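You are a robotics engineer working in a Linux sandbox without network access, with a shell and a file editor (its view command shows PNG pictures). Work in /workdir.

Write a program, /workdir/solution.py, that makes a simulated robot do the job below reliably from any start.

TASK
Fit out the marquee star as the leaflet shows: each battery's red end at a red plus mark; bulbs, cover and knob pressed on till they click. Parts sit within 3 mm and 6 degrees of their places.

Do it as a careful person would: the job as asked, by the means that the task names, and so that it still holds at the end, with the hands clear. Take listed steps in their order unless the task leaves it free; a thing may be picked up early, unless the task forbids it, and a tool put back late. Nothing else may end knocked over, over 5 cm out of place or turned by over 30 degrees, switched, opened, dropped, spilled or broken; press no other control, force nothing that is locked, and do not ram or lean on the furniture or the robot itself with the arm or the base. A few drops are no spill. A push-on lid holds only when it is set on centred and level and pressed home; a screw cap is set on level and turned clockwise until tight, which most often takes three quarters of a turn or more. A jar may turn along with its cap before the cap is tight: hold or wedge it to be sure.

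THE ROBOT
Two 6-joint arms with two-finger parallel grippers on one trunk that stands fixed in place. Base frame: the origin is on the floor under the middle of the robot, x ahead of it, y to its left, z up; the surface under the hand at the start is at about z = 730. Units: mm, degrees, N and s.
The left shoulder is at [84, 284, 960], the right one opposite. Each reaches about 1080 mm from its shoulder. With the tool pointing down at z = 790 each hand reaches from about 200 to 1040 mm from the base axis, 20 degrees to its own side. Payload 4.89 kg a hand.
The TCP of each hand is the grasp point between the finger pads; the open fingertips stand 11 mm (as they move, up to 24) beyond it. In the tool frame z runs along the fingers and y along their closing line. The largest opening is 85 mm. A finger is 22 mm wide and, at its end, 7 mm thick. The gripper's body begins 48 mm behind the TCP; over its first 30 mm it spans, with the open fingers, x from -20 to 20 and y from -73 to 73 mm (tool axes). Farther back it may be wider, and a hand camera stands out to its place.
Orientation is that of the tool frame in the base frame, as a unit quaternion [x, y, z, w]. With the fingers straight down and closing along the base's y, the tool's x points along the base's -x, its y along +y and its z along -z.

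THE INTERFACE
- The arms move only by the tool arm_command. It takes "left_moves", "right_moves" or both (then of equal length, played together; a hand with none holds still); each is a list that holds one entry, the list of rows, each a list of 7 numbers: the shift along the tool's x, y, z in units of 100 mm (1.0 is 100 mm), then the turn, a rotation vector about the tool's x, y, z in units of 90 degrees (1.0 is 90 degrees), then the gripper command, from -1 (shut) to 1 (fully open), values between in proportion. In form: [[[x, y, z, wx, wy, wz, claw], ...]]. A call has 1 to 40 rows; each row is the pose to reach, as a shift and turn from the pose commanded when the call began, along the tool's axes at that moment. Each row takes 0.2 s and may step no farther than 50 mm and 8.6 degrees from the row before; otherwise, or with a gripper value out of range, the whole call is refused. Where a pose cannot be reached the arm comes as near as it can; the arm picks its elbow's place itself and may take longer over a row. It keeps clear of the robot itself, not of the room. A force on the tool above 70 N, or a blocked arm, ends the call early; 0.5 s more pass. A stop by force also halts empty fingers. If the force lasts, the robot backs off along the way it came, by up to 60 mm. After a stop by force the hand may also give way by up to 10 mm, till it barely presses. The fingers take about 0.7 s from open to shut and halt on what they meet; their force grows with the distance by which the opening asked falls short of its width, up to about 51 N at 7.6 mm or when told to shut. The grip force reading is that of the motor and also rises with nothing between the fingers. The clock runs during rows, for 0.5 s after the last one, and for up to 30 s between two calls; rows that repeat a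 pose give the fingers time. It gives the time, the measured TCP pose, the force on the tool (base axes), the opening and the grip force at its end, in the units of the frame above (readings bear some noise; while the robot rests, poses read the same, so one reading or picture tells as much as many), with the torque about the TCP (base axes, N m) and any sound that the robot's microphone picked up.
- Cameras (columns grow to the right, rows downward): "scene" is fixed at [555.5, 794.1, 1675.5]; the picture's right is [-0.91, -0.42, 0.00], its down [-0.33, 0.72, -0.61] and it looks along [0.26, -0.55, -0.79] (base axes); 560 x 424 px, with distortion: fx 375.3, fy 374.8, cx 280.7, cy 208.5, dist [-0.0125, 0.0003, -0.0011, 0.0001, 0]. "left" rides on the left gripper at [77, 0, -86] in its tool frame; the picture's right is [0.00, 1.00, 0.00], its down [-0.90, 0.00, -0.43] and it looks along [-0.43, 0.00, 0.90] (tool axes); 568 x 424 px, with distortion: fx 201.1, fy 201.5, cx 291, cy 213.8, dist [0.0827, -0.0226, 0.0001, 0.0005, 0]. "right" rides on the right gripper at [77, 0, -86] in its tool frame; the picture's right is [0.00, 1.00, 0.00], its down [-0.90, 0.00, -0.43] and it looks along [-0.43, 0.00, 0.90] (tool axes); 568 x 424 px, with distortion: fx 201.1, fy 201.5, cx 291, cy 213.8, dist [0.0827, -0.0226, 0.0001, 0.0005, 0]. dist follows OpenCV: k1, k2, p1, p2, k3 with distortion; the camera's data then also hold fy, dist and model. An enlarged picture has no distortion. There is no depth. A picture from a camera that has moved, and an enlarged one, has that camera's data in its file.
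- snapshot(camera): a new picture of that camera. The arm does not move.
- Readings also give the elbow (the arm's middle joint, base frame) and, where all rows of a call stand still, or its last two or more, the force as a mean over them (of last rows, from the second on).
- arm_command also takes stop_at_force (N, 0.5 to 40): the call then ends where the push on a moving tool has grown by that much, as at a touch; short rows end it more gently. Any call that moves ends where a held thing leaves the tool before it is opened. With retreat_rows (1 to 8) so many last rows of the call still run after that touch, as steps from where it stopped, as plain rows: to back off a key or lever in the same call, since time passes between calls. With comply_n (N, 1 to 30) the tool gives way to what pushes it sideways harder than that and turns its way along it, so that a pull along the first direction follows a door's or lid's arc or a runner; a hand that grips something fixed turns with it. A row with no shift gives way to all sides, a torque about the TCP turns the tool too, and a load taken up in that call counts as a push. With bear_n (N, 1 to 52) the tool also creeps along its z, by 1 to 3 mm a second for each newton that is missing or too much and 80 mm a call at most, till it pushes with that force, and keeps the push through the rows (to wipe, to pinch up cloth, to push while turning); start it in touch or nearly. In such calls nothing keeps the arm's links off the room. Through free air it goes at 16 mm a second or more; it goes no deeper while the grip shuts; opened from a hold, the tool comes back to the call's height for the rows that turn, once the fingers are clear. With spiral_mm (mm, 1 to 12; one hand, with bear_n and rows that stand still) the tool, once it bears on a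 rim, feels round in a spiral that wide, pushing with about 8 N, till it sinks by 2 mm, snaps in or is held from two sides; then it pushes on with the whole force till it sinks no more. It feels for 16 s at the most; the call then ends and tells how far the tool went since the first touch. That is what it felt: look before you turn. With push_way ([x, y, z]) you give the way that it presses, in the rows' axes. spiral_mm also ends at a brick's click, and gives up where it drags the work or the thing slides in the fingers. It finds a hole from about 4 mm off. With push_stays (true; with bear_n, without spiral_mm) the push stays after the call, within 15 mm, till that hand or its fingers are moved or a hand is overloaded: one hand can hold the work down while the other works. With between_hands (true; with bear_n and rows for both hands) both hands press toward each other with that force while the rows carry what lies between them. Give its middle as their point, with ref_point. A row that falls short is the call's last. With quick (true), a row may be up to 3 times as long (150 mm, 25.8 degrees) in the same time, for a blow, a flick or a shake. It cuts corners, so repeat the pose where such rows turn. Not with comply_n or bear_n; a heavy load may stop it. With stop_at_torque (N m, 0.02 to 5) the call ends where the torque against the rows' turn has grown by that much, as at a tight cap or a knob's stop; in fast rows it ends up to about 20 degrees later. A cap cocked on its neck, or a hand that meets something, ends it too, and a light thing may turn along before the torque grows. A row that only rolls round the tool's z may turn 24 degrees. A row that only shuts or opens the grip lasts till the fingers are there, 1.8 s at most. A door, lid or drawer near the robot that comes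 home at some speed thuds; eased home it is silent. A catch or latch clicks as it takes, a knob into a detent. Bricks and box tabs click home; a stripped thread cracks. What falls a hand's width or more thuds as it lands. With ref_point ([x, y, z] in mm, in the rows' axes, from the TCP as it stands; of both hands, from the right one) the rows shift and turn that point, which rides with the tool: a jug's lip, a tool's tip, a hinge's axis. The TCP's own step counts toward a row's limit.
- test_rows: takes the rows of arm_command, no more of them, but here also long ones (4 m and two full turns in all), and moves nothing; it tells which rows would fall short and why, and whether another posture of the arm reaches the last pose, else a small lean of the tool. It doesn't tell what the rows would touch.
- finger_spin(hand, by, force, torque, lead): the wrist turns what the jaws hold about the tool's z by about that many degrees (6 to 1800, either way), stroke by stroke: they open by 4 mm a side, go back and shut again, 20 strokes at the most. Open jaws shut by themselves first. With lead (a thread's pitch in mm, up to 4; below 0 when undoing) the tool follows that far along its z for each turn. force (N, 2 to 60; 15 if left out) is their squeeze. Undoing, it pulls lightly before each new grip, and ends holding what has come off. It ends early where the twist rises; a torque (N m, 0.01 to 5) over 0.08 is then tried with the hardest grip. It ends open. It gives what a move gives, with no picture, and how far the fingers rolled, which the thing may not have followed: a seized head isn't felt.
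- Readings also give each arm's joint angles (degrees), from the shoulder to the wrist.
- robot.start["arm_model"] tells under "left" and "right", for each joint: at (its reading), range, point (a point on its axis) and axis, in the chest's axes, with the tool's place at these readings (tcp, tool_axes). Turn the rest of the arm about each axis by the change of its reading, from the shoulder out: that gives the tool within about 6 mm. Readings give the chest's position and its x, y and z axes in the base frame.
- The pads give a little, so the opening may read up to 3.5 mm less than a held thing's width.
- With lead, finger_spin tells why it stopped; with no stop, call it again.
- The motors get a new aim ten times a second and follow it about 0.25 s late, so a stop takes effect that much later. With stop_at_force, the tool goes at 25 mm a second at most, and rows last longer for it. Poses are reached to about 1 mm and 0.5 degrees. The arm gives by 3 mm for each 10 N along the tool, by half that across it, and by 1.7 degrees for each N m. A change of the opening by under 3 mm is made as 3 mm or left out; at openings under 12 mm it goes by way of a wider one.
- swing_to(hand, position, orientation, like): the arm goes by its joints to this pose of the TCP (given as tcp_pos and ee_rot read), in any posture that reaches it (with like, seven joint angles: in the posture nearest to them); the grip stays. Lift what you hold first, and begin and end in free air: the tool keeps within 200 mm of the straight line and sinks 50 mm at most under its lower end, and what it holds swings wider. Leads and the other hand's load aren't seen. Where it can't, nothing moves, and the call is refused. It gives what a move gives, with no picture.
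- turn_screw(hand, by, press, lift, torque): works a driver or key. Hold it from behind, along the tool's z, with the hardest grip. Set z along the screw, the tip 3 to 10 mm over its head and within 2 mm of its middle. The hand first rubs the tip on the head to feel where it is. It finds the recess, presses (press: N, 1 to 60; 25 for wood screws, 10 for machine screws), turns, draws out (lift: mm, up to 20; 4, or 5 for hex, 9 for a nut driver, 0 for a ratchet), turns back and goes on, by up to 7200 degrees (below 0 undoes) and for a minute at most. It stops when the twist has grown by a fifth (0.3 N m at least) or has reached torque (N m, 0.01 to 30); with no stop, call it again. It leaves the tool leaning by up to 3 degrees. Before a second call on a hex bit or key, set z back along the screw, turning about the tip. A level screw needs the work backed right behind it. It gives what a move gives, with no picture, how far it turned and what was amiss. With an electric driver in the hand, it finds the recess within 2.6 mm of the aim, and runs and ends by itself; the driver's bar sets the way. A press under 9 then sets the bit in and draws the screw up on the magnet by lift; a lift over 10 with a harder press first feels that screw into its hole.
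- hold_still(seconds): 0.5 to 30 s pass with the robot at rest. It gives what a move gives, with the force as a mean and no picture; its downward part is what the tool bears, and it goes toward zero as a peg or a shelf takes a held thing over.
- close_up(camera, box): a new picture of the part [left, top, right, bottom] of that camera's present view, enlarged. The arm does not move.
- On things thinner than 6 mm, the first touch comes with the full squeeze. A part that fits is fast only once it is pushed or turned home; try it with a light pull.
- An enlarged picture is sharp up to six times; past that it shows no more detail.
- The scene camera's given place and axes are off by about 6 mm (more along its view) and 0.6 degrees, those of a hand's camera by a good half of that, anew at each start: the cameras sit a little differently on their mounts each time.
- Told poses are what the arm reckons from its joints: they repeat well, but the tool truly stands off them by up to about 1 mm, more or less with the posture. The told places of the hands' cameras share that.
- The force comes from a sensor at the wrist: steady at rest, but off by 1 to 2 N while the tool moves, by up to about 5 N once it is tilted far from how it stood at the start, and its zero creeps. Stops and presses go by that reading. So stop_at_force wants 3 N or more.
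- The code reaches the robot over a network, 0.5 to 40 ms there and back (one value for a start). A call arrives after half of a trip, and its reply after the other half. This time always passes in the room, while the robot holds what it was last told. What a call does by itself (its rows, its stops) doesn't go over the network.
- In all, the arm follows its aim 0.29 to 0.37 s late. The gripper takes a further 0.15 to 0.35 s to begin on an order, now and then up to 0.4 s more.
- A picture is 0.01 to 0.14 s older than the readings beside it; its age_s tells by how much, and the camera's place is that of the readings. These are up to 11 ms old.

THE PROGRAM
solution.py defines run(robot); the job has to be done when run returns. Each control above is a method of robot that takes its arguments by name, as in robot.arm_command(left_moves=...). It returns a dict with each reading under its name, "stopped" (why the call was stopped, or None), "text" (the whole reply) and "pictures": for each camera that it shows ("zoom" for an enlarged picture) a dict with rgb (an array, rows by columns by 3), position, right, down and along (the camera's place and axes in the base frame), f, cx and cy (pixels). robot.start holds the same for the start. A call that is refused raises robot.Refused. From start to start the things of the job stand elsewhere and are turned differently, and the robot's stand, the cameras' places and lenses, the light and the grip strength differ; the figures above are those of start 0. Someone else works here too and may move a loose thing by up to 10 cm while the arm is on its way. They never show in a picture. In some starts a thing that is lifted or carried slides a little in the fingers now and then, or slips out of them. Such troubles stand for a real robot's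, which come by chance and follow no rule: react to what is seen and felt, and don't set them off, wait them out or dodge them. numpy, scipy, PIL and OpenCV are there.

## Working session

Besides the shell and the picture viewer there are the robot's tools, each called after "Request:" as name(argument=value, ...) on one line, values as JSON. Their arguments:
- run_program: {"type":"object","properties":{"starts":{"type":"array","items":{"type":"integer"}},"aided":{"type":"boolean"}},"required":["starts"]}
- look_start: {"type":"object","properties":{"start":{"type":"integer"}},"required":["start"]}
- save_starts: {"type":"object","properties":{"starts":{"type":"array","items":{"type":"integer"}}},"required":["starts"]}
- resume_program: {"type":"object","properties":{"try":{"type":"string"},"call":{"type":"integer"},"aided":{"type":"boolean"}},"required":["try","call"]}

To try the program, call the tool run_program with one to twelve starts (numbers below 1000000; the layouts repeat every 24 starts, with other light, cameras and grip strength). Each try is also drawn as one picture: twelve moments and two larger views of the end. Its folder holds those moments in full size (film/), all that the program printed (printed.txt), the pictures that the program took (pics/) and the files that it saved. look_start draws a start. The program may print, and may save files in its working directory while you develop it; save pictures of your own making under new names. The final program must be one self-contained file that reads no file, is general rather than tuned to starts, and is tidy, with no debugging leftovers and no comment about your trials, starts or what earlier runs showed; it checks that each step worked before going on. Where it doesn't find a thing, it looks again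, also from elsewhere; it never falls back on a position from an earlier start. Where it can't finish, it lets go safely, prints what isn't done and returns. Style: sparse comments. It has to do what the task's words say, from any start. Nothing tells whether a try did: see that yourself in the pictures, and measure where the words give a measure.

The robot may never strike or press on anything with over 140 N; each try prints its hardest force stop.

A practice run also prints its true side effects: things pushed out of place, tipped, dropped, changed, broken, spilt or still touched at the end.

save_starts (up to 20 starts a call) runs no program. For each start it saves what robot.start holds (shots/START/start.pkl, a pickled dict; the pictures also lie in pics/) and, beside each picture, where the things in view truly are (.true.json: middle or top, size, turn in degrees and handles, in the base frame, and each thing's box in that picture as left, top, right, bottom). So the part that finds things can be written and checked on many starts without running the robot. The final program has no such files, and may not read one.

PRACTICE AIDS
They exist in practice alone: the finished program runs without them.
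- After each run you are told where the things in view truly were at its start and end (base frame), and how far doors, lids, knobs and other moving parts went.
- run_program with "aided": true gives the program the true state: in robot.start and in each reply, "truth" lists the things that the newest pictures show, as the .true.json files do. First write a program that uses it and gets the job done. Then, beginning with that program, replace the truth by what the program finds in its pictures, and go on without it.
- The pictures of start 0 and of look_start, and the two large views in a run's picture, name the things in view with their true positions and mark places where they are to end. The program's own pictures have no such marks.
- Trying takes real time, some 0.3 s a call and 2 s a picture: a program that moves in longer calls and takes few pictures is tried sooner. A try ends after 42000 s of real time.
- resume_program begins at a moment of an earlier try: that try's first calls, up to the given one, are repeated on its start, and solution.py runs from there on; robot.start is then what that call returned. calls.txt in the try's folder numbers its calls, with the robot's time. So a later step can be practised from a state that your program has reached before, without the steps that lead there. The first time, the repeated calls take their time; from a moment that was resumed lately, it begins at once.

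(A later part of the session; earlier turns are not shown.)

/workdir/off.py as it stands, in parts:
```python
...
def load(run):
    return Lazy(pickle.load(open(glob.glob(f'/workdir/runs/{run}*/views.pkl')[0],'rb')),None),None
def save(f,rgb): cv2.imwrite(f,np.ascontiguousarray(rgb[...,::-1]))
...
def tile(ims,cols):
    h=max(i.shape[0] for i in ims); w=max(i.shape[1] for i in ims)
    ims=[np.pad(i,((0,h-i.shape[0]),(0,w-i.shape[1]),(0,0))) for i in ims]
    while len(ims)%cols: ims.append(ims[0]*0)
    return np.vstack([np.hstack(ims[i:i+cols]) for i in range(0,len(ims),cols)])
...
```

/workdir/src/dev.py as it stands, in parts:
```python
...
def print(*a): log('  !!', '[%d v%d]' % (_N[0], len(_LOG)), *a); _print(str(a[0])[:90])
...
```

```bash
cd /workdir && cat src/g_job.py
```

```text
# ---------------------------------------------------------------- looking and moving about

class Bench:
    """What is known of the table, and the ways to learn more."""

    def __init__(self, robot):
        self.robot = robot
        self.arms = [Arm(robot, "left"), Arm(robot, "right")]
        self.desk = Desk()
        self.star, self.steps, self.parts, self.decoys = None, [], [], []
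        self.busy = self.sought = None

    @property
    def seats(self):
        return [seat for step in self.steps for seat in step]

    def seated(self):
        return [seat for seat in self.seats if seat.done]

    def relief(self, without=None):
        bodies = [(self.star @ seat.pose)(seat.kind.body) for seat in self.seated() if seat.kind is not BATTERY]
        for part in self.parts + self.decoys:
            if part is not without and part.pose:
                bodies += [part.pose(piece) for piece in part.kind.pieces]
            elif part is not without:
                radius = {COVER: 38, BATTERY: 20}.get(part.kind, 16)
                bodies.append(lathe([(radius, -14), (radius, 8), (radius - 6, 18)], 12) + part.at)
        return self.desk.relief(self.star, bodies)

    def parking(self, arm):
        return Pose([460, 1.2 * arm.shoulder[1], 1040], leaning(0, 0))

    def use(self, arm):
        """Sends the other arm out of the way."""
        if self.busy not in (None, arm):
            self.travel(self.busy, self.parking(self.busy))
        self.busy = arm

    def route(self, arm, goals):
        """Poses through the goals, raised so that hand and load pass over everything, or None."""
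        relief = self.relief()
        load = arm.held(arm.part.kind.solid) if arm.part else np.zeros((0, 3))
        way = [arm.pose]
        for goal in goals:
            way += arm.between(way[-1], goal, 25)
        for k, pose in enumerate(way[1:-1], 1):
            inward = unit((arm.shoulder - pose.p) * (1, 1, 0))
            way[k] = arm.rolled(pose.p + 1.2 * max(0, 12 - arm.slack(pose)) * inward, pose.z, arm.roll(pose))
        points = [np.vstack([arm_points(arm, pose, arm.opening), pose(load)]) for pose in way]
        lifts = np.array([relief.lift(p) for p in points])
        lifts[[0, -1]] = np.where(lifts[[0, -1]] > 200, 0, lifts[[0, -1]])
        if lifts.max() > 200:
            return None
        lifts = ndimage.maximum_filter1d(lifts, 3, mode="nearest")
        lifts = np.minimum(np.maximum.accumulate(lifts), np.maximum.accumulate(lifts[::-1])[::-1])
        way = [pose.shifted(lift * Z) for pose, lift in zip(way, lifts)]
        return way[int(lifts[0] < 1):] + (goals[-1:] if lifts[-1] else [])

    def travel(self, arm, goal):
        if self.star is None:
            way = [goal]
        else:
            clear = Pose([self.star.p[0] - 130, self.star.p[1] + arm.shoulder[1] / 2, TABLE + 110], leaning(0, 0))
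            clear = arm.rolled(clear.p, clear.z, (arm.roll(arm.pose) + arm.roll(goal)) / 2)
            way = self.route(arm, [goal]) or self.route(arm, [clear, goal])
            if way is None:
                raise Trouble("no free way")
        if len(way) > 1 and goal.p[2] < TABLE + 90 and way[-2].p[2] > goal.p[2] + 6:
            arm.move(*way[:-1], rest=0)
            arm.move(goal, step=5, stop_at_force=12)
        else:
            arm.move(*way, rest=2)
        if np.linalg.norm(arm.pose.p - goal.p) > 8:
            raise Trouble("the arm fell short")
        if "leant on" in arm.reply["text"]:
            raise Trouble("the arm touched something")

    def vantage(self, arm, point, sight, distance, offs=(-6, 8, 24), like=None, unlike=()):
        """A free tool pose from which the camera sees the point about along the line of sight."""
        relief, like = self.relief(), like or arm.pose
        options = []
        for way, tilt, off in itertools.product(range(-180, 180, 30), range(-30, 51, 10), offs):
            pose = arm.aimed(point, distance, leaning(way, tilt), off)
            ray = point - pose(arm.mount.p)
            miss = angle(ray, sight)
            if miss < 70 and all(angle(ray, other) > 16 for other in unlike):
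                options.append((miss + angle(pose.x, like.x) / 12 + abs(tilt) / 10, len(options), pose))
        for _, _, pose in sorted(options):
            if arm.reaches(pose) and relief.lift(arm_points(arm, pose, 85)) == 0:
                return pose
        raise OutOfSight("no place to look from")

    def sight_star(self, view):
        """Looks for the star anywhere in a wide picture; tells whether it was found."""
        yaws = bearing(self.star.x) + np.arange(-32, 33, 4) if self.star else range(-180, 180, 4)
        for star in filter(None, (spot_star(view, yaws), self.star)):
            outlines = self.landmarks(view, star)
            x = fit_outlines(outlines, lambda x: self.landmark_bodies(slid(star, x)), [20, 20, 1, 8], (9, 6, 3, 2))
            if is_certain(outlines) and (self.star or agreement(outlines[-1:]) > 0.4):
                self.star = slid(star, x)
                return True
        return False

    def find_star(self):
        for ahead in (-50, 50) if self.star else ():
            self.travel(self.busy, self.vantage(self.busy, self.star([ahead, 0, 20]), -Z, 250, offs=(10,)))
            if self.sight_star(self.busy.snapshot()):
                return
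        for (x, y), arm in itertools.product(((700, 100), (780, -80), (780, 280), (620, 0)), self.arms):
            self.use(arm)
            self.travel(arm, Pose([x, y + arm.shoulder[1] / 6, 990], leaning(0, 10)))
            if self.sight_star(arm.snapshot()):
                return
        raise Trouble("the star was not found")

    def landmark_bodies(self, star):
        return star_bodies(star) + [(star @ seat.pose)(seat.kind.body) for seat in self.seated()]

    def landmarks(self, view, star, held=()):
        """Outlines of the empty sockets, the bay and the parts that are in place."""
        seated, first = self.seated(), len(SOCKETS) + 1
        bodies = self.landmark_bodies(star)
        outlines = star_outlines(view, star, [seat.socket for seat in seated], any(seat.kind is COVER for seat in seated))
        for k, seat in enumerate(seated):
            if seat.kind is not BATTERY and view.shows(view.project(bodies[first + k].mean(0))):
                seen = (lambda spots, eye: over_rim(spots, eye, star)) if seat.kind is BULB else None
                outlines.append(part_outline(view, seat.sort, first + k, seen=seen))
        hidden = silhouette(view, held, 8)
        distance = [np.linalg.norm(body.mean(0) - view.pose.p) for body in bodies]
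        for outline in outlines:
            nearer = [bodies[k] for k in range(first, len(bodies)) if distance[k] < distance[outline.body]]
            outline.hidden = outline.hidden | hidden | silhouette(view, nearer, 3)
        return outlines

    def track_star(self, view, held=()):
        """Fits the star's pose to a close view; tells whether it was found there."""
        star = Pose([*self.star.p[:2], TABLE], self.star.R)
        for reaches in ((4, 2, 1), (9, 6, 3, 1.5, 1)):
            outlines = self.landmarks(view, star, held)
            x = fit_outlines(outlines, lambda x: self.landmark_bodies(slid(star, x)), [10, 10, 0.5, 4], reaches)
            if is_certain(outlines):
                self.star = slid(star, x)
                return True
        return False

    def circle_star(self, arm):
        """Close views of the star from several sides."""
        self.use(arm)
        middle, views = self.star([-45, 0, 20]), []
        ahead = bearing(middle - arm.shoulder)
        for way, tilt, off in ((0, 15, 22), (90, 10, 20), (0, 35, -3), (-90, 10, 20), (-150, -25, 5)):
            poses = (arm.aimed(middle, 240, turn(heading(ahead + 90), -more) @ leaning(ahead + way, tilt), off)
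                     for more in (0, 10, 20, 30))
            pose = next((pose for pose in poses if arm.reaches(pose)), None)
            if pose:
                self.travel(arm, pose)
                views.append(arm.close_up(middle, 115))
        return views

    def calibrate(self, arm, first):
        """Learns how the hand's camera sits, and how the arm's readings differ from those of the first one."""
        for _ in range(4):
            views = self.circle_star(arm)
            star = calibrate(arm, views, self.star)
            if star:
                break
            self.find_star()
        else:
            raise Trouble(f"the {arm.side} camera could not be calibrated")
        arm.white = white_of(views, star)
        self.steps = leaflet_steps(plus_sides(views, star))
        if first or np.linalg.norm(self.star.p - star.p) > 5:
            self.star = Pose([*star.p[:2], TABLE], star.R)
        arm.bias = self.star.p - star.p
        arm.read(arm.reply)

    def overview(self, arm, nudge=0):
        """Wide pictures of the arm's side of the table."""
        self.use(arm)
        arm.set_opening(85)
        side, views = np.sign(arm.shoulder[1]), []
        for ahead, out, tilt in ((-20, 70, 12), (0, 330, 18), (-130, 330 + 70 * (side > 0), 0)):
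            pose = Pose([self.star.p[0] + ahead - 40 + nudge, self.star.p[1] + side * (out - nudge), TABLE + 250], leaning(0, tilt))
            while not arm.reaches(pose):
                pose = pose.shifted(-20 * X)
            self.travel(arm, pose)
            views.append(arm.snapshot())
        return views

    def is_seated(self, view, pixel, sort):
        """Whether this spot of paint belongs to a part that is in its place."""
        middles = [(self.star @ seat.pose)(seat.kind.middle) for seat in self.seated() if sort[1][0] in seat.sort[1]]
        return any(np.linalg.norm(np.cross(view.rays(pixel)[0], middle - view.pose.p)) < 17 for middle in middles)

    def note(self, views, afresh=False):
        """Adds the parts that the views show to those that are known."""
        if afresh:
            self.parts = []
        for sort in SORTS:
            spots = [(view.on_level(uv, TABLE + 21)[0], -view.rays(uv)[0, 2], thickness)
                     for view in views for uv, thickness in spots_of(view, sort)
                     if self.desk.top[self.desk.index(view.on_level(uv, TABLE + 2)[0])] and not self.is_seated(view, uv, sort)]
            for at, steep, thickness in sorted(spots, key=lambda spot: -spot[1]):
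                known = [(p.at, 30 / steep) for p in self.parts if p.sort == sort] + [(p.at, 25) for p in self.decoys if p.sort == sort]
                votes = [painted_at(view, sort, at) for view in views]
                if all(np.hypot(*(at - p)[:2]) > r for p, r in known) and votes.count(True) >= votes.count(False):
                    doubt = 3 * self.desk.clutter[self.desk.index(at)] + 4 * (steep < 0.65)
                    self.parts.append(Part(sort, at, -doubt - (sort[0] is BULB) * max(0, 13 - thickness)))

    def survey(self, nudge=0):
        arms = sorted(self.arms, key=lambda arm: arm is not self.busy)
        self.note([view for arm in arms for view in self.overview(arm, nudge)], afresh=True)

    def prepare(self):
        self.find_star()
        wide = []
        for arm in sorted(self.arms, key=lambda arm: arm is not self.busy):
            self.calibrate(arm, first=not wide)
            wide += self.overview(arm)
        self.desk.learn(wide, self.star)
        self.note(wide)

    def nearest_arm(self, point):
        return min(self.arms, key=lambda arm: np.linalg.norm(point - arm.shoulder) - 60 * (arm is self.busy))

    def set_aside(self, part):
        self.parts.remove(part)
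        self.decoys.append(part)

    def inspect(self, part):
        """Measures a part, and its neighbours, from two sides; tells whether it was there."""
        arm = self.nearest_arm(part.at)
        self.use(arm)
        arm.set_opening(85)
        radius = 85 if part.kind is COVER else 65
        ahead = unit((part.at - arm.shoulder) * (1, 1, 0))
        side = turn(Z, (0, 70, -70, 140)[part.failures % 4]) @ np.cross(ahead, Z)
        sight = turn(side, -15 * (part.failures > 0)) @ -Z
        self.travel(arm, self.vantage(arm, part.at, sight, 185, like=Pose(R=leaning(bearing(ahead), 0))))
        views = [arm.close_up(part.at, radius)]
        spots = [views[0].on_level(uv, part.at[2])[0] for uv, _ in spots_of(views[0], part.sort)
                 if not self.is_seated(views[0], uv, part.sort)]
        if not spots:
            part.failures += 1
            if not painted_at(views[0], part.sort, part.at):
                self.parts.remove(part)
                self.note([arm.snapshot()])
            elif part.failures > 3:
                self.set_aside(part)
            return False
        spot = min(spots, key=lambda spot: np.linalg.norm(spot - part.at))
        if np.linalg.norm(spot - part.at) > 22:
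            part.at, part.pose = spot, None
            views = [arm.close_up(part.at, radius)]
        rays = []
        for axis in (side, np.cross(side, Z)):
            rays.append(unit(part.at - views[-1].pose.p))
            self.travel(arm, self.vantage(arm, part.at, turn(axis, 32) @ rays[0], 185, unlike=rays))
            views = [views[0], arm.close_up(part.at, radius)]
            self.desk.revise(views)
            found = self.measured(views)
            same = min((p for p in found if p.sort == part.sort), key=lambda p: np.linalg.norm(p.at - part.at), default=None)
            if same:
                break

        def stays(p):
            return (any(painted_at(view, p.sort, p.at) is not False for view in views)
                    and all(np.hypot(*(p.at - q.at)[:2]) > (30 if p.sort == q.sort else 18) for q in found))

        self.decoys = list(filter(stays, self.decoys + ([] if same else [part])))
        self.parts = [p for p in self.parts if p is not part and stays(p)] + [part if p is same else p for p in found]
        if same is None:
            part.failures += 1
            return False
        part.put(same.pose)
        if part.kind is KNOB:
            self.orient_knob(arm, part, views)
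        if part.kind is COVER and part.pose.z[2] < 0:
            part.put(part.pose @ Pose(2 * COVER.middle, turn(X, 180)))
        return True

    def measured(self, views):
        """The loose parts that both views show whole, with their poses."""
        taken, found = [(self.star @ seat.pose)(seat.kind.middle) for seat in self.seated()], []
        for part in parts_in(views):
            whole = all(view.shows(view.project(part.at + (40 if part.kind is COVER else 17) * BALL)).all() for view in views)
            if whole and all(np.linalg.norm(part.at - at) > 12 for at in taken):
                pose = measure(views, part.sort, part.at)
                if pose and all(np.linalg.norm(pose(part.kind.middle) - at) > 11 for at in taken):
                    part.put(pose)
                    self.desk.explain(part.at)
                    found.append(part)
                    taken.append(part.at)
        return found

    def orient_knob(self, arm, part, views):
        """Finds out at which end the knob's hole is."""
        seen = [hole_shown(view, part.pose) for view in views]
        for axis in sorted((part.pose.z, -part.pose.z), key=lambda axis: -axis @ (part.at - arm.shoulder)):
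            if not any(end for _, end in seen):
                self.travel(arm, self.vantage(arm, part.at, unit(axis - 0.9 * Z), 170))
                seen = [hole_shown(arm.close_up(part.at, 30), part.pose)]
        hole, end = next(((hole, end) for hole, end in seen[::-1] if end), (None, 0))
        if not end:
            raise Trouble("the knob's ends were not seen")
        if hole == (end > 0):
            part.put(part.pose @ Pose(2 * KNOB.middle, turn(X, 180)))

    def find(self, sort):
        """A freshly measured part of this sort."""
        nudges = [0, -70, 60]
        for _ in range(14):
            parts = [part for part in self.parts if part.sort == sort]
            if parts:
                self.sought = max(parts, key=lambda p: p.rating - p.failures - np.linalg.norm(p.at - self.star.p) / 200)
                try:
                    if self.inspect(self.sought):
                        return self.sought
                except OutOfSight:
                    self.sought.failures += 1
                    self.set_aside(self.sought)
            elif nudges:
                self.survey(nudges.pop(0))
                self.parts += [p for p in self.decoys if p.sort == sort and p.failures < 4]
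                self.decoys = [p for p in self.decoys if p not in self.parts]
        raise NotFound("no such part was found")
```

```bash
cd /workdir && cat src/h_job.py; cat src/dev.py; cat build.sh
```

```text
# ---------------------------------------------------------------- the job

class Job(Bench):
    def useful_grips(self, seat, relief):
        """The arms and grips that can fill the seat, the cheapest first."""
        options = [(arm, grip, seating(arm, seat, self.star, grip.tool, grip.width, relief))
                   for arm in self.arms for grip in seating_grips(seat.kind)]
        options = sorted(((best[0] + grip.cost, arm, grip) for arm, grip, best in options if best), key=lambda option: option[0])
        if not options:
            raise OutOfReach("its place is out of reach")
        return [(cost - options[0][0], arm, grip) for cost, arm, grip in options]

    def choose_pick(self, part, seat):
        """The arm, grip and tool pose to take a part with, and whether it can go straight to its seat; or None."""
        relief = self.relief(without=part)
        options = [(cost, arm, grip, True) for cost, arm, grip in self.useful_grips(seat, relief)]
        options += [(3.5 + 2 * part.moves + grip.cost, arm, grip, False) for arm in self.arms for grip in moving_grips(part.kind)]
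        least, best = np.inf, None
        for cost, arm, grip, direct in options:
            cost += 0.5 * (arm is not self.busy)
            pick = cost - 8 < least and picking(arm, part, grip, relief)
            if pick and pick[1] > -2 and cost + pick[0] < least:
                least, best = cost + pick[0], (arm, grip, pick[2], direct)
        return best

    def touch(self, arm, part, point):
        """Brings the shut fingertips down on this point of a part; tells how far above it they met something, or None."""
        pose = fingering(arm, point, self.relief(without=part))
        if pose is None:
            raise Trouble("the fingertips cannot get at it")
        arm.set_opening(0)
        self.travel(arm, pose.shifted(22 * Z))
        arm.move(pose.shifted(10 * Z), rest=0)
        if not arm.go(pose.shifted(-6 * Z), step=2, stop_at_force=4):
            return arm.pose.p[2] - pose.p[2]

    def drag(self, part):
        """Draws a hemmed-in part toward free ground under the shut fingertips."""
        relief, solid = self.relief(without=part), part.pose(part.kind.solid)
        sides = solid[solid[:, 2] > solid[:, 2].min() + 6]
        inland = ndimage.distance_transform_edt(self.desk.top) * self.desk.cell
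        arm = self.nearest_arm(part.at)

        def promise(way):
            room = sum(np.clip(relief.room(sides + s * way), -5, 17) for s in (6, 14, 22, 30))
            return room + min(inland[self.desk.index(part.at + 40 * way)], 60) + 5 * way @ unit(arm.shoulder - part.at)

        way = max((heading(degrees) for degrees in range(0, 360, 15)), key=promise)
        self.use(arm)
        if self.touch(arm, part, np.append(part.at[:2], solid[:, 2].max())) is not None:
            arm.bear(4, [arm.pose.shifted(s * way) for s in range(0, 27, 2)])
        arm.rise(40)
        part.at, part.pose, part.blocked = part.at + 18 * way, None, []

    def draw_star(self):
        """Hooks the shut fingertips behind the base and draws a star that was pushed back a little nearer."""
        way = -30 * self.star.x
        if self.desk.top[self.desk.index(self.star(BASE) + 2 * way)].all():
            arm = self.nearest_arm(self.star.p)
            self.use(arm)
            if self.touch(arm, None, self.star([-94, 0, 12])) is None:
                arm.go(arm.pose.shifted(1.15 * way), step=3, stop_at_force=30)
                arm.go(arm.pose.shifted(-0.15 * way), step=3)
            arm.rise(50)
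            self.find_star()

    def pick(self, arm, part, grip, tool):
        self.use(arm)
        arm.set_opening(grip.width + 2 * GAP)
        part.blocked.append(tool)
        self.travel(arm, tool.shifted(34 * Z))
        view = arm.close_up(part.at, 55 if part.kind is COVER else 36)
        pose, agreed = refine([view], part.sort, part.pose, [1.5, 1.5, 0.4, 1, 1, 2])
        shift = pose(part.kind.middle) - part.at
        if agreed < 0.5 or np.linalg.norm(shift) > 4:
            raise Trouble("it is not where it was")
        tool = tool.shifted(shift)
        part.put(part.pose.shifted(shift))
        arm.move(tool.shifted(32 * Z))
        if not arm.go(tool, step=5, stop_at_force=6) and np.linalg.norm(arm.pose.p - tool.p) > 1.5:
            raise Trouble("the fingers met something")
        held = squared(part.kind, arm.pose.inv() @ part.pose)
        arm.grip(0 if grip.width < 20 else grip.width - 9)
        if not grip.width - 5 < arm.opening < grip.width + 3:
            arm.grip(grip.width + 2 * GAP)
            raise Trouble("the grip missed")
        self.parts.remove(part)
        arm.part, arm.held, arm.width, part.blocked = part, held, grip.width, []
        arm.move(arm.pose.shifted(25 * Z), step=8)

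    def check_hold(self, arm):
        """Measures how the part sits in the fingers; tells whether that worked."""
        if not arm.holds():
            raise Trouble("it slipped out")
        part, kind = arm.part, arm.part.kind
        view = arm.close_up((arm.pose @ arm.held)(kind.middle), 48 if kind is COVER else 32)
        mask, tool = view.colours.mask(part.paints), view.tool
        about, back = arm.held @ Pose(kind.middle), Pose(-kind.middle)

        def body(x):
            return (tool @ nudged(about, x) @ back)(kind.body)

        def fitted(start, spread):
            outline = part_outline(view, part.sort)
            x = fit_outlines([outline], lambda x: [body(x)], spread, (3, 1.5, 1, 0.6), start=start)
            return x, agreement([outline])

        x, agreed = fitted(None, [1.2, 0.3, 1.2, 0.3, 3, 0.3])
        if agreed < 0.85 or np.linalg.norm(x[:3]) > 1.5 or abs(x[4]) > 3:
            slides = [np.array([dx, 0, dz, 0, pitch, 0.0])
                      for dx in (-8, -4, 0, 4, 8) for dz in (-4, 0, 4, 8) for pitch in range(-30, 31, 10)]
            slides.sort(key=lambda slide: -overlap(view, mask, body(slide)))
            fits = [fitted(start, [8, 0.3, 8, 0.3, 30, 0.3]) for start in [x] + slides[:2]]
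            x, agreed = max([(x, agreed + 0.03)] + fits, key=lambda fit: fit[1])
        if agreed > 0.5:
            arm.held = nudged(about, x) @ back
        return agreed > 0.5

    def release(self, arm, gap):
        arm.grip(max(arm.opening + 3.5, arm.width + 2 * gap))
        arm.part.put(arm.pose @ arm.held)
        self.parts.append(arm.part)
        arm.part = None
        arm.go(arm.pose.shifted(8 * Z), arm.pose.shifted(33 * Z), step=6, rest=0)

    def free_spots(self, arm, relief):
        """Bare, level spots on the table, each with its cost, the cheapest first."""
        desk = self.desk
        flat = (relief.heights[0] == TABLE + BOARD_TOP * desk.boards) & grown(grown(desk.bare, 1), -1)
        flat &= grown(desk.boards, -2) | ~grown(desk.boards, 2)
        free = ndimage.distance_transform_edt(flat) * desk.cell - {COVER: 22, BATTERY: 8}.get(arm.part.kind, 0)
        inland = ndimage.distance_transform_edt(desk.top) * desk.cell
        cost = (np.maximum(0, 45 - free) * 8 + np.maximum(0, 110 - inland) * 4 + np.linalg.norm(desk.xy - arm.pose.p[:2], axis=2) / 2
                + np.abs(desk.xy[..., 1] - self.star.p[1]) / 3 + desk.xy[..., 0] / 4) / 100
        cost, spots = np.where((free > 24) & (inland > 45), cost, np.inf)[::8, ::8].ravel(), desk.xy[::8, ::8].reshape(-1, 2)
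        return [(cost[k], np.append(spots[k], desk.ground(spots[k]))) for k in np.argsort(cost)[:250] if np.isfinite(cost[k])]

    def choose_rest(self, arm, seat):
        """The tool pose for laying the held part down, if possible so that it can be taken from there to its seat."""
        kind, relief, tool = arm.part.kind, self.relief(), arm.held.inv()
        useful = self.useful_grips(seat, relief) if seat else []
        least, best = np.inf, None
        for base, spot in self.free_spots(arm, relief):
            if base - 16 > least:
                break
            for yaw, tilts in itertools.product(range(0, 360, 20), STANCES[kind]):
                loose, rest = (resting(kind, spot, yaw, tilt) for tilt in tilts)
                drop = best_pose(arm, [loose @ tool, loose @ Pose(R=turn(Z, 180)) @ tool], arm.width + 8, relief)
                if drop and drop[1] > 0:
                    takes = [(best_pose(other, [rest @ grip.tool], grip.width + 2 * GAP, relief), extra + 0.5 * (other is not arm))
                             for extra, other, grip in useful]
                    cost = min((take[0] + extra for take, extra in takes if take and take[1] > 2), default=5 if seat else -8)
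                    cost += base + drop[0] + abs(tilts[0] - tilts[1]) / 8
                    if cost < least:
                        least, best = cost, drop[2]
        if best is None:
            spots = self.free_spots(arm, relief)
            points = np.vstack([arm.held(kind.solid), hand_points(round(arm.width))]) @ arm.pose.R.T
            poses = (Pose(spot - points[:, 2].min() * Z, arm.pose.R) for _, spot in spots)
            best = next(filter(arm.reaches, poses), None)
        if best is None:
            raise Trouble("there is no spot to lay it down")
        return best

    def lay_down(self, arm, seat=None):
        goal = self.choose_rest(arm, seat)
        self.travel(arm, goal.shifted(24 * Z))
        sure = self.check_hold(arm)
        solid = (goal @ arm.held)(arm.part.kind.solid)
        goal = goal.shifted((self.desk.ground(solid.mean(0)) - solid[:, 2].min()) * Z)
        if not sure or arm.go(goal.shifted(6 * Z), step=5, rest=0, stop_at_force=5):
            arm.go(goal.shifted(-5 * Z), step=1.5, stop_at_force=3)
        arm.part.rating, arm.part.moves = max(arm.part.rating, 0) + 2, arm.part.moves + 1
        self.release(arm, 4)

    def set_in(self, arm, seat):
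        """Brings the held part to its seat and lets go of it there; tells whether it went in."""
        kind = seat.kind
        for search in [SEARCH[kind][:1]] + 3 * [SEARCH[kind]]:
            best = seating(arm, seat, self.star, arm.held.inv(), arm.width, self.relief())
            if best is None:
                return False
            planned = best[2].shifted(-STANDOFF[kind] * Z)
            place = self.star.inv() @ planned @ arm.held
            lookout = planned.shifted(48 * Z)
            aside = lookout.shifted(-(35 if kind is COVER else 15) * unit(lookout.x * (1, 1, 0)))
            self.travel(arm, aside if arm.reaches(aside) else lookout)
            if not self.check_hold(arm):
                return False
            if not self.track_star(arm.close_up(self.star(seat.pose.p), 75), [(arm.pose @ arm.held)(p) for p in kind.pieces]):
                self.find_star()
                continue
            home = self.star @ place @ arm.held.inv()
            if angle(home.z, planned.z) > 5 or np.linalg.norm(home.p - planned.p) > 6:
                continue
            arm.move(home.shifted(40 * Z), home.shifted((ENTRY[kind] + 3) * Z), step=10)
            for miss in search:
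                aim = home.shifted(axes_from(Z, home.x) @ (*miss, 0))
                arm.move(aim.shifted(ENTRY[kind] * Z), step=3, rest=2)
                arm.go(aim.shifted((STANDOFF[kind] - 0.5) * Z), step=1.5, rest=2, stop_at_force=6)
                if not arm.holds():
                    raise Trouble("it slipped out")
                if arm.pose.p[2] - home.p[2] < STANDOFF[kind] + 2:
                    self.release(arm, 2)
                    return True
                arm.move(arm.pose.shifted(4 * Z), rest=0)
            arm.move(arm.pose.shifted(20 * Z), step=10, rest=0)
        return False

    def press(self, arm, part, seat):
        """Presses a part home with the shut fingertips, and makes sure of its height and of the click."""
        top = self.star(seat.pose.p * (1, 1, 0) + seat.pose(seat.kind.body)[:, 2].max() * Z)
        height = self.touch(arm, part, top)
        if height is None or not -2.5 < height < 4.5:
            raise Trouble("it does not sit on its place")
        for force in (8,) if seat.kind is BATTERY else (24, 36, 50):
            before = arm.pose.p[2]
            arm.bear(force, [arm.pose] * 6)
            height += arm.pose.p[2] - before
            if height < 2.5 if seat.kind is BATTERY else any(hand.clicked for hand in self.arms):
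                seat.done = True
                self.parts.remove(part)
                return arm.rise(40)
        raise Trouble("it did not go home")

    def on_seat(self, part, seat):
        place = self.star @ seat.pose
        square = seat.kind is not COVER or abs(part.pose.x @ place.x) > 0.995
        return np.linalg.norm(part.pose.p - place.p) < 3.5 and angle(part.pose.z, place.z) < 12 and square

    def advance(self, seat):
        """Takes a part one stage nearer to the seat."""
        part = self.find(seat.sort)
        if self.on_seat(part, seat) and part.failures % 3:
            return self.press(self.busy, part, seat)
        choice = self.choose_pick(part, seat)
        if choice is None or len(part.blocked) > 3:
            return self.drag(part)
        arm, grip, tool, direct = choice
        self.pick(arm, part, grip, tool)
        if direct and self.set_in(arm, seat):
            self.press(arm, part, seat)
        else:
            self.lay_down(arm, seat)

    def recover(self):
        """Gets the working hand empty and into free air."""
        arm = self.busy
        if arm.part:
            arm.command([arm.pose] * 3)
        if arm.part and not arm.holds():
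            part, arm.part = arm.part, None
            part.at, part.pose, part.rating = np.append((arm.pose @ arm.held).p[:2], TABLE + 21), None, 2
            self.parts.append(part)
        arm.rise(40)
        if arm.part:
            self.lay_down(arm)

    def fill(self, seat):
        for arm in self.arms:
            arm.clicked = False
        for _ in range(10):
            try:
                if self.busy.part:
                    self.recover()
                self.advance(seat)
            except (Trouble, self.robot.Refused) as trouble:
                print(f"{seat.name}: {trouble}")
                self.mend(trouble)
                if isinstance(trouble, NotFound):
                    return
            if seat.done:
                return

    def mend(self, trouble):
        if self.sought:
            self.sought.failures += 1
        try:
            self.recover()
            self.find_star()
            if isinstance(trouble, OutOfReach):
                self.draw_star()
        except (Trouble, self.robot.Refused) as trouble:
            print(f"while recovering: {trouble}")

    def review(self):
        """Looks whether every part that can be seen is still in its place."""
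        arm = self.busy
        arm.set_opening(85)
        self.find_star()
        middle = self.star([-20, 0, 30])
        self.travel(arm, self.vantage(arm, middle, -Z, 300, offs=(16,)))
        view = arm.close_up(middle, 170)
        for seat in self.seated():
            if seat.kind is not BATTERY:
                patch = silhouette(view, [(self.star @ seat.pose)(lathe([(7, seat.kind.body[:, 2].max() - 3)]))]) & view.colours.free
                seat.done = not patch.any() or view.colours.mask(seat.sort[1])[patch].mean() > 0.3

    def work(self):
        self.prepare()
        for _ in range(2):
            for step in self.steps:
                for seat in 2 * step:
                    if not seat.done:
                        self.fill(seat)
                if not all(seat.done for seat in step):
                    return
            self.review()
            if len(self.seated()) == len(self.seats):
                return

    def withdraw(self):
        """Puts down what the hand still holds and takes it away from the table."""
        for act in (self.recover, self.recover, lambda: self.travel(self.busy, self.parking(self.busy))):
            try:
                act()
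            except (Trouble, self.robot.Refused) as trouble:
                print(f"while withdrawing: {trouble}")


def run(robot):
    job = Job(robot)
    try:
        job.work()
    except (Trouble, robot.Refused) as trouble:
        print(f"stopped: {trouble}")
    finally:
        job.withdraw()
    missing = [seat.name for seat in job.seats if not seat.done] if job.steps else ["everything"]
    print("not done: " + ", ".join(missing) if missing else "The star is fitted out.")


import pickle as _pk, traceback as _tb, sys as _sys, time as _time, io as _io, zlib as _zl, os as _os, glob as _gl
np.set_printoptions(precision=2, suppress=True, linewidth=200)
_F = open('log.txt', 'w') if 'runs' in _os.getcwd() else _sys.stdout
_print = print
def log(*a): _print(*a, file=_F, flush=True)
def print(*a): log('  !!', '[%d v%d]' % (_N[0], len(_LOG)), *a); _print(str(a[0])[:90])
_LOG, _N, _JOB, _STATES = [], [0], [], {}
def keep(tag, v, **kw):
    _LOG.append(dict(tag=tag, png=cv2.imencode('.jpg', v.rgb, [cv2.IMWRITE_JPEG_QUALITY, 95, cv2.IMWRITE_JPEG_SAMPLING_FACTOR, cv2.IMWRITE_JPEG_SAMPLING_FACTOR_444])[1], told=(v.told.p, v.told.R), f=v.f, c=v.c, dist=v.dist, side=v.arm.side,
                     opening=v.opening, mount=(v.arm.mount.p, v.arm.mount.R), white=v.arm.white, call=_N[0], bias=v.arm.bias,
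                     corr=(v.arm.correction.p, v.arm.correction.R), **kw))
    return v
class _Robot:
    def __init__(s, r): s._r, s.start, s.Refused, s.truth = r, r.start, r.Refused, r.start.get('truth')
    def __getattr__(s, n):
        def f(**kw):
            _N[0] += 1
            out = getattr(s._r, n)(**kw)
            s.truth = out.get('truth') or s.truth
            s.t = out.get('t') or s.__dict__.get('t')
            if n == 'arm_command':
                extra = [l[:230].replace("the force on the tool changed by as much as was asked; the commanded pose now lies on the row's line, as far along as the tool got", 'touch') for l in out['text'].split('\n') if l and not l.startswith(('t:', 'left_', 'right_', 'chest', 'left joints', 'right joints', 'truth'))]
                fr = _sys._getframe(1); arm = fr.f_locals['self']
                while fr.f_code.co_name in ('command', 'go', 'grip', 'move', 'rise', 'bear', 'travel'): fr = fr.f_back
                name, L = fr.f_code.co_name, fr.f_locals
                p = np.array(out[arm.side + '_tcp_pos']) + arm.bias + arm.skew; F = np.array(out[arm.side + '_wrist_force'])
                ref = {'set_in': 'home', 'pick': 'tool', 'touch': 'pose', 'lay_down': 'goal'}.get(name)
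                if 'stop_at_force' in kw and ref: log('    [%d] %s %s F%s %s' % (_N[0], name, np.round(p - L[ref].p, 1), F, [e for e in extra if not e.endswith('touch')] or ''))
                elif 'bear_n' in kw: log('    [%d] bear %s h %.1f F%s %s' % (_N[0], kw['bear_n'], L.get('height', 0) - (L.get('before', p[2]) - p[2]), F, extra or ''))
                elif extra or out['stopped']: log('    [%d] t=%.0f %s %s' % (_N[0], out['t'], name, extra))
            return out
        return f
def _wrap(name):
    old = getattr(Arm, name)
    def f(self, *a, **k):
        p0 = self.pose; v = old(self, *a, **k); j = _JOB[0]
        return keep(_sys._getframe(1).f_code.co_name, v, args=a, truth=self.robot.truth, star=j.star and (j.star.p, j.star.R), done=[s.name for s in j.seated()])
    setattr(Arm, name, f)
_wrap('snapshot'); _wrap('close_up')
_G = globals()
class _P(_pk.Pickler):
    def persistent_id(s, o):
        if isinstance(o, _Robot): return 'robot'
        if isinstance(o, type) and _G.get(o.__name__) is o and o.__name__ != 'Rotation': return o.__name__
        if isinstance(o, Kind): return o.name.upper()
def dump_job(job):
    b = _io.BytesIO(); xy, job.desk.xy = job.desk.xy, None
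    for arm in job.arms: arm.reply = {k: v for k, v in arm.reply.items() if k != 'pictures'}; arm.lens.shades = None; arm.lens.rgb = arm.lens.rgb * 0
    _P(b).dump(job); job.desk.xy = xy
    return _zl.compress(b.getvalue(), 1)
def load_job(data, robot):
    class _U(_pk.Unpickler):
        def persistent_load(s, n): return robot if n == 'robot' else _G[n]
    job = _U(_io.BytesIO(_zl.decompress(data))).load(); job.desk.xy = Desk().xy
    return job
_init = Job.__init__
def _ji(self, robot):
    _JOB.append(self); _init(self, robot)
Job.__init__ = _ji
def checkpoint(self, name):
    log('== %s [call %d, view %d]' % (name, _N[0], len(_LOG))); _STATES[_N[0]] = dump_job(self)
_fill = Job.fill
def _jf(self, seat):
    checkpoint(self, seat.name); return _fill(self, seat)
Job.fill = _jf
def _after(name, f):
    old = getattr(Job, name)
    def g(self, *a, **k):
        box = {}
        def prof(fr, ev, arg):
            if ev == 'return' and fr.f_code is old.__code__: box.update(fr.f_locals)
            return prof if fr.f_code is old.__code__ else None
        def tr(fr, ev, arg):
            if fr.f_code is old.__code__: fr.f_trace_lines = False; return prof
        prev = _sys.gettrace(); _sys.settrace(tr); r = None
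        try: r = old(self, *a, **k); return r
        finally:
            _sys.settrace(prev)
            try: log('  %s v%d' % (name, len(_LOG)), *f(self, box, r))
            except Exception as e: log('  %s ?' % name, repr(e)[:50])
    setattr(Job, name, g)
R1 = lambda v: np.round(v, 1)
_after('check_hold', lambda s, L, r: (R1(L['x']), R1(L['agreed'] * 100), L['arm'].opening))
_after('choose_pick', lambda s, L, r: (L['part'].at.round(), L['part'].pose.z, r and (r[0].side, r[3], r[2].z, R1(L['least']), R1(L['relief'].room(arm_points(r[0], r[2], r[1].width + 9))))))
_after('pick', lambda s, L, r: (R1(L['shift']), R1(L['agreed'] * 100), L['arm'].opening))
_after('track_star', lambda s, L, r: (R1(L['x']), R1(agreement(L['outlines']) * 100), sum(o.agreed for o in L['outlines'])))
_after('choose_rest', lambda s, L, r: (r.p.round(), r.z, R1(L['least'])))
_after('sight_star', lambda s, L, r: (r, R1(L['x']), R1(agreement(L['outlines']) * 100), s.star.p, bearing(s.star.x)))
_after('drag', lambda s, L, r: (L['way'],))
_after('calibrate', lambda s, L, r: (L['arm'].side, L['_'], L['arm'].bias, L['arm'].white, len(L['views'])))
_insp = Job.inspect
def _ins(self, part):
    at = part.at.round(); r = _insp(self, part)
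    if not r: log('  inspect v%d FAILED' % len(_LOG), part.paints, at)
    return r
Job.inspect = _ins
_adv = Job.advance
def _ja(self, seat):
    _STATES[_N[0]] = dump_job(self); return _adv(self, seat)
Job.advance = _ja
_run = run
def run(robot):
    t = _time.time()
    r = _Robot(robot)
    try:
        if robot.start['t'] > 1:
            name, call = open('/workdir/resume.txt').read().split()
            _N[0] = int(call)
            job = load_job(_pk.load(open(_gl.glob('/workdir/runs/%s*/states.pkl' % name)[0], 'rb'))[int(call)], r)
            _JOB.append(job); Job.prepare = lambda self: None
            Job.__init__ = lambda self, robot: (self.__dict__.update(job.__dict__), _JOB.__setitem__(0, self)) and None
        _run(r)
    except Exception: log(_tb.format_exc()); _print(_tb.format_exc()[-500:])
    finally:
        print('real %d cpu %d views %d' % (_time.time() - t, _time.process_time(), len(_LOG)))
        _pk.dump(_LOG, open('views.pkl', 'wb')); _pk.dump(_STATES, open('states.pkl', 'wb'))
#!/bin/bash
cd /workdir
if [ "$1" = final ]; then cat src/[a-z]_*.py > solution.py; else cat src/[a-z]_*.py src/dev.py $1 > solution.py; fi
python3 -m py_compile solution.py
```

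```bash
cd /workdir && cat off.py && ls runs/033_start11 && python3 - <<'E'
import pickle
v=pickle.load(open('runs/033_start11/views.pkl','rb'))
print([(i,x['tag'],x['side']) for i,x in enumerate(v[:20])])
E
```

```text
import glob,pickle,sys,json
for f in sorted(glob.glob('/workdir/src/[a-z]_*.py')): exec(compile(open(f).read(),f,'exec'))
np.set_printoptions(precision=2,suppress=True,linewidth=170)
class FA:
    def __init__(s,side,m): s.side=side; s.mount=Pose(*m); s.correction=Pose(); s.opening=85; s.bias=np.zeros(3); s.white=np.ones(3,np.float32)
class Lazy:
    def __init__(s,ds,arms): s.ds,s.arms=ds,arms
    def __len__(s): return len(s.ds)
    def __getitem__(s,i):
        if isinstance(i,slice): return [s[k] for k in range(*i.indices(len(s)))]
        d=s.ds[i]; a=FA(d['side'],d['mount']); a.correction=Pose(*d['corr']); a.white=d.get('white',a.white)
        later=[e for e in s.ds[i:i+20] if e['side']==d['side']][-1]; a.correction=Pose(*later['corr']); a.white=later.get('white',a.white)
        R=d['told'][1]
        v=View(dict(rgb=cv2.imdecode(d['png'],1),position=np.array(d['told'][0]),right=R[:,0],along=R[:,2],f=d['f'][0],fy=d['f'][1],cx=d['c'][0],cy=d['c'][1],dist=d['dist']),a)
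        v.c=np.array(d['c']); v.opening=d['opening']; v.tag=d['tag']; v.d=d; return v
def load(run):
    return Lazy(pickle.load(open(glob.glob(f'/workdir/runs/{run}*/views.pkl')[0],'rb')),None),None
def save(f,rgb): cv2.imwrite(f,np.ascontiguousarray(rgb[...,::-1]))
def ortho(v,o,ex,ey,xr,yr,s=3,grid=10):
    xs=np.arange(xr[0],xr[1],1/s); ys=np.arange(yr[0],yr[1],1/s)
    P=np.asarray(o)+xs[None,:,None]*ex+ys[:,None,None]*ey
    uv=v.project(P).astype(np.float32)
    im=cv2.remap(v.rgb,uv[...,0],uv[...,1],cv2.INTER_LINEAR)
    if grid:
        im=(255*(im/255.)**0.6).astype(np.uint8); g=im.copy()
        for x in range(int(np.ceil(xr[0]/grid))*grid,int(xr[1]),grid):
            cv2.line(g,(int((x-xr[0])*s),0),(int((x-xr[0])*s),9999),(0,255,255),1)
        for y in range(int(np.ceil(yr[0]/grid))*grid,int(yr[1]),grid):
            cv2.line(g,(0,int((y-yr[0])*s)),(9999,int((y-yr[0])*s)),(0,255,255),1)
        im=cv2.addWeighted(im,.7,g,.3,0)
        for x in range(int(np.ceil(xr[0]/grid/2))*grid*2,int(xr[1]),grid*2): cv2.putText(im,str(x),(int((x-xr[0])*s)-8,12),0,.4,(255,0,0),1)
        for y in range(int(np.ceil(yr[0]/grid/2))*grid*2,int(yr[1]),grid*2): cv2.putText(im,str(y),(0,int((y-yr[0])*s)+4),0,.4,(255,0,0),1)
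    return im
def tile(ims,cols):
    h=max(i.shape[0] for i in ims); w=max(i.shape[1] for i in ims)
    ims=[np.pad(i,((0,h-i.shape[0]),(0,w-i.shape[1]),(0,0))) for i in ims]
    while len(ims)%cols: ims.append(ims[0]*0)
    return np.vstack([np.hstack(ims[i:i+cols]) for i in range(0,len(ims),cols)])
def draw(im,v,body,col=(0,255,0),s=1):
    uv=(v.project(body)+.5)*s-.5; h=cv2.convexHull((uv*16).round().astype(np.int32))
    cv2.polylines(im,[h],True,col,1,cv2.LINE_AA,4); return im
def big(v,s=2): return cv2.resize(v.rgb,None,fx=s,fy=s,interpolation=cv2.INTER_CUBIC)
def state(run,call):
    exec(open('/workdir/src/dev.py').read().split('_init = Job')[0].replace("_wrap('snapshot'); _wrap('close_up')",""),globals())
    return load_job(pickle.load(open(glob.glob(f'/workdir/runs/{run}*/states.pkl')[0],'rb'))[call],None)
calls.txt
film
film.png
log.txt
pics
printed.txt
solution.py
states.pkl
views.pkl
[(0, 'find_star', 'left'), (1, 'circle_star', 'left'), (2, 'circle_star', 'left'), (3, 'circle_star', 'left'), (4, 'circle_star', 'left'), (5, 'circle_star', 'left'), (6, 'overview', 'left'), (7, 'overview', 'left'), (8, 'overview', 'left'), (9, 'circle_star', 'right'), (10, 'circle_star', 'right'), (11, 'circle_star', 'right'), (12, 'circle_star', 'right'), (13, 'circle_star', 'right'), (14, 'overview', 'right'), (15, 'overview', 'right'), (16, 'overview', 'right'), (17, 'inspect', 'right'), (18, 'inspect', 'right'), (19, 'pick', 'right')]
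```

```bash
cd /workdir && cat > /tmp/lf.py <<'E'
from off import *
import os
ims=[]
for d in sorted(glob.glob('runs/033_*')+glob.glob('runs/024_*')):
    if not os.path.exists(d+'/views.pkl'): continue
    V,_=load(os.path.basename(d)+'/')
    ims.append((os.path.basename(d),V))
out=[]
for n,V in ims:
    t=V.ds[0]['truth']
    out.append(cv2.resize(V[6].rgb,None,fx=.5,fy=.5,interpolation=cv2.INTER_AREA))
save('/tmp/a.png',tile(out,4))
E
sed -i 's#runs/{run}\*/views.pkl#runs/{run}*/views.pkl#' off.py; sed -i "s#+'/')#)#" /tmp/lf.py; cp /tmp/lf.py lf.py; ./py lf.py; python3 - <<'E'
import json
t=json.load(open('/workdir/shots/0/pics/'+sorted(__import__('os').listdir('/workdir/shots/0/pics'))[0])) if 0 else None
import glob
print(glob.glob('/workdir/shots/0/**',recursive=True))
E
```

```text
['/workdir/shots/0/', '/workdir/shots/0/start.pkl', '/workdir/shots/0/pics', '/workdir/shots/0/pics/000_scene.png', '/workdir/shots/0/pics/000_left.json', '/workdir/shots/0/pics/000_left.png', '/workdir/shots/0/pics/000_scene.json', '/workdir/shots/0/pics/000_scene.true.json', '/workdir/shots/0/pics/000_right.true.json', '/workdir/shots/0/pics/000_right.png', '/workdir/shots/0/pics/000_left.true.json', '/workdir/shots/0/pics/000_right.json']
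```

View /tmp/a.png

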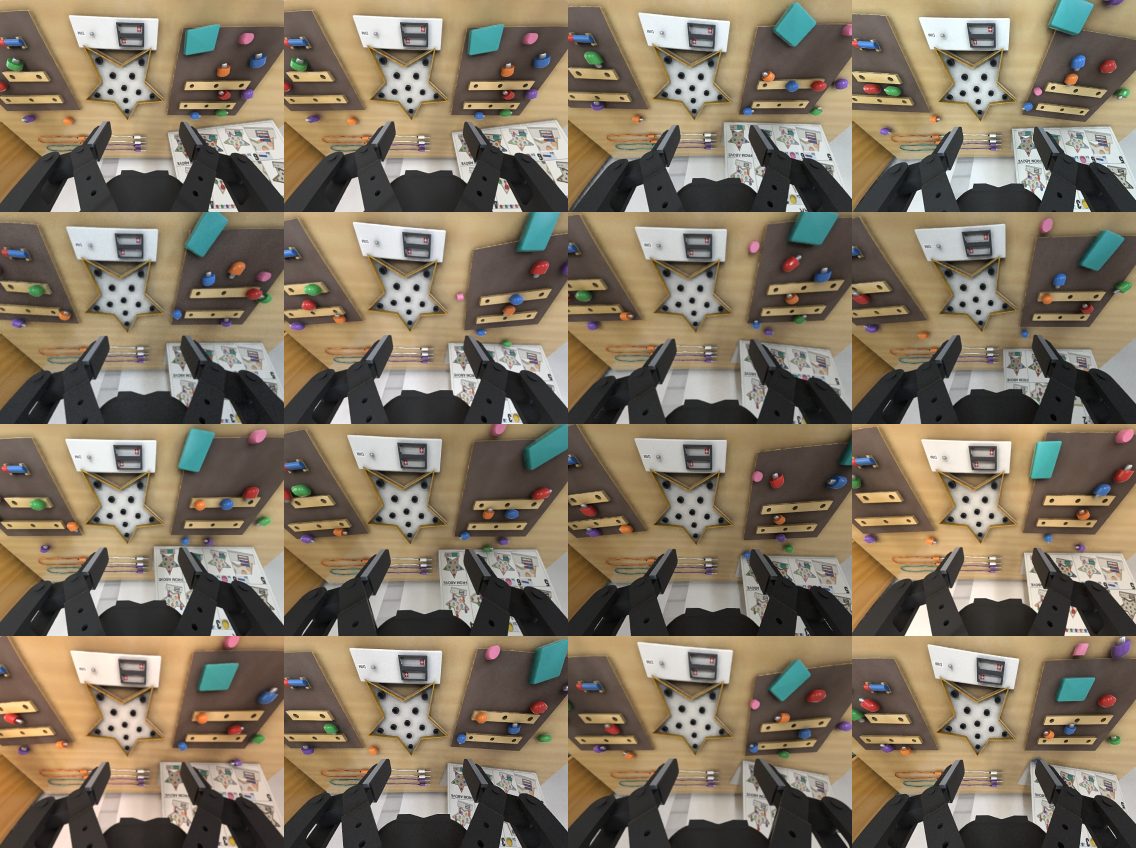

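```bash
cd /workdir && cat > lf.py <<'E'
from off import *
import os
out=[]
for d in sorted(glob.glob('runs/033_*')+glob.glob('runs/024_*')):
    V,_=load(os.path.basename(d))
    im=V[7].rgb[230:424,0:380][::-1,::-1]
    out.append(np.ascontiguousarray(im))
save('/tmp/a.png',tile(out,4))
E
./py lf.py; ls runs | head -50; grep -n -i leaflet -r exp/*.py | head
```

```text
003_start0
005_start0
006_start0
007_start1
007_start12
007_start17
007_start3
007_start6
007_start8
008_start0
009_start0
010_start0
010_start3
010_start8
011_start0
012_start0
013_start0
014_start0
015_start0
016_start0
016_start3
017_start0
017_start3
018_start0
019_start0
019_start3
019_start4
019_start8
020_start0
021_start0
022_start0
023_start0
024_start1
024_start10
024_start2
024_start3
024_start5
024_start6
024_start7
024_start9
025_start7
026_start7
027_start7
028_start5
029_start5
030_start5
031_start10
032_start10
033_start11
033_start12
```

View /tmp/a.png

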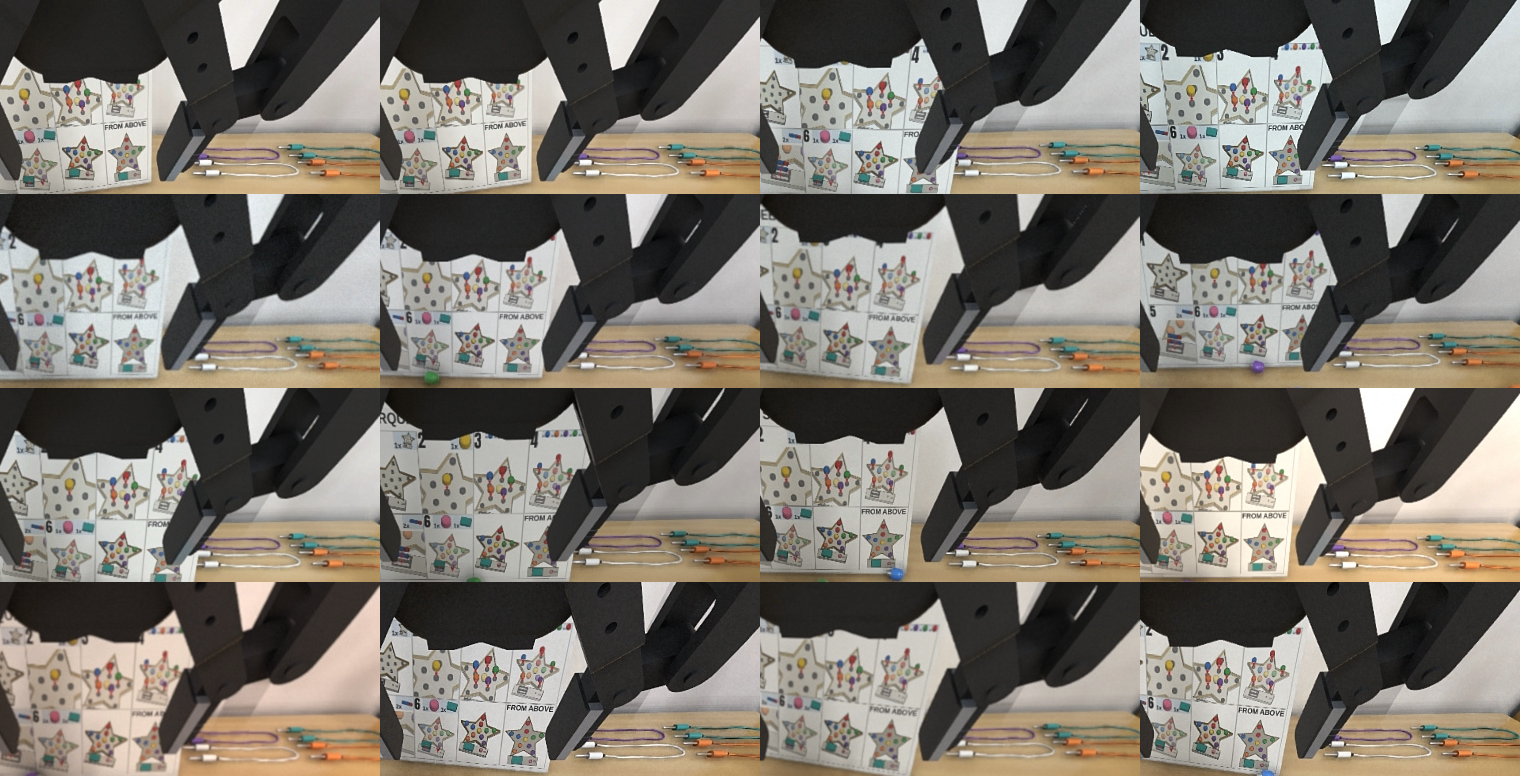

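```bash
cd /workdir && ./build.sh && df -h . | tail -1
```

```text
/dev/vda        252G  3.5G   78G   5% /
```

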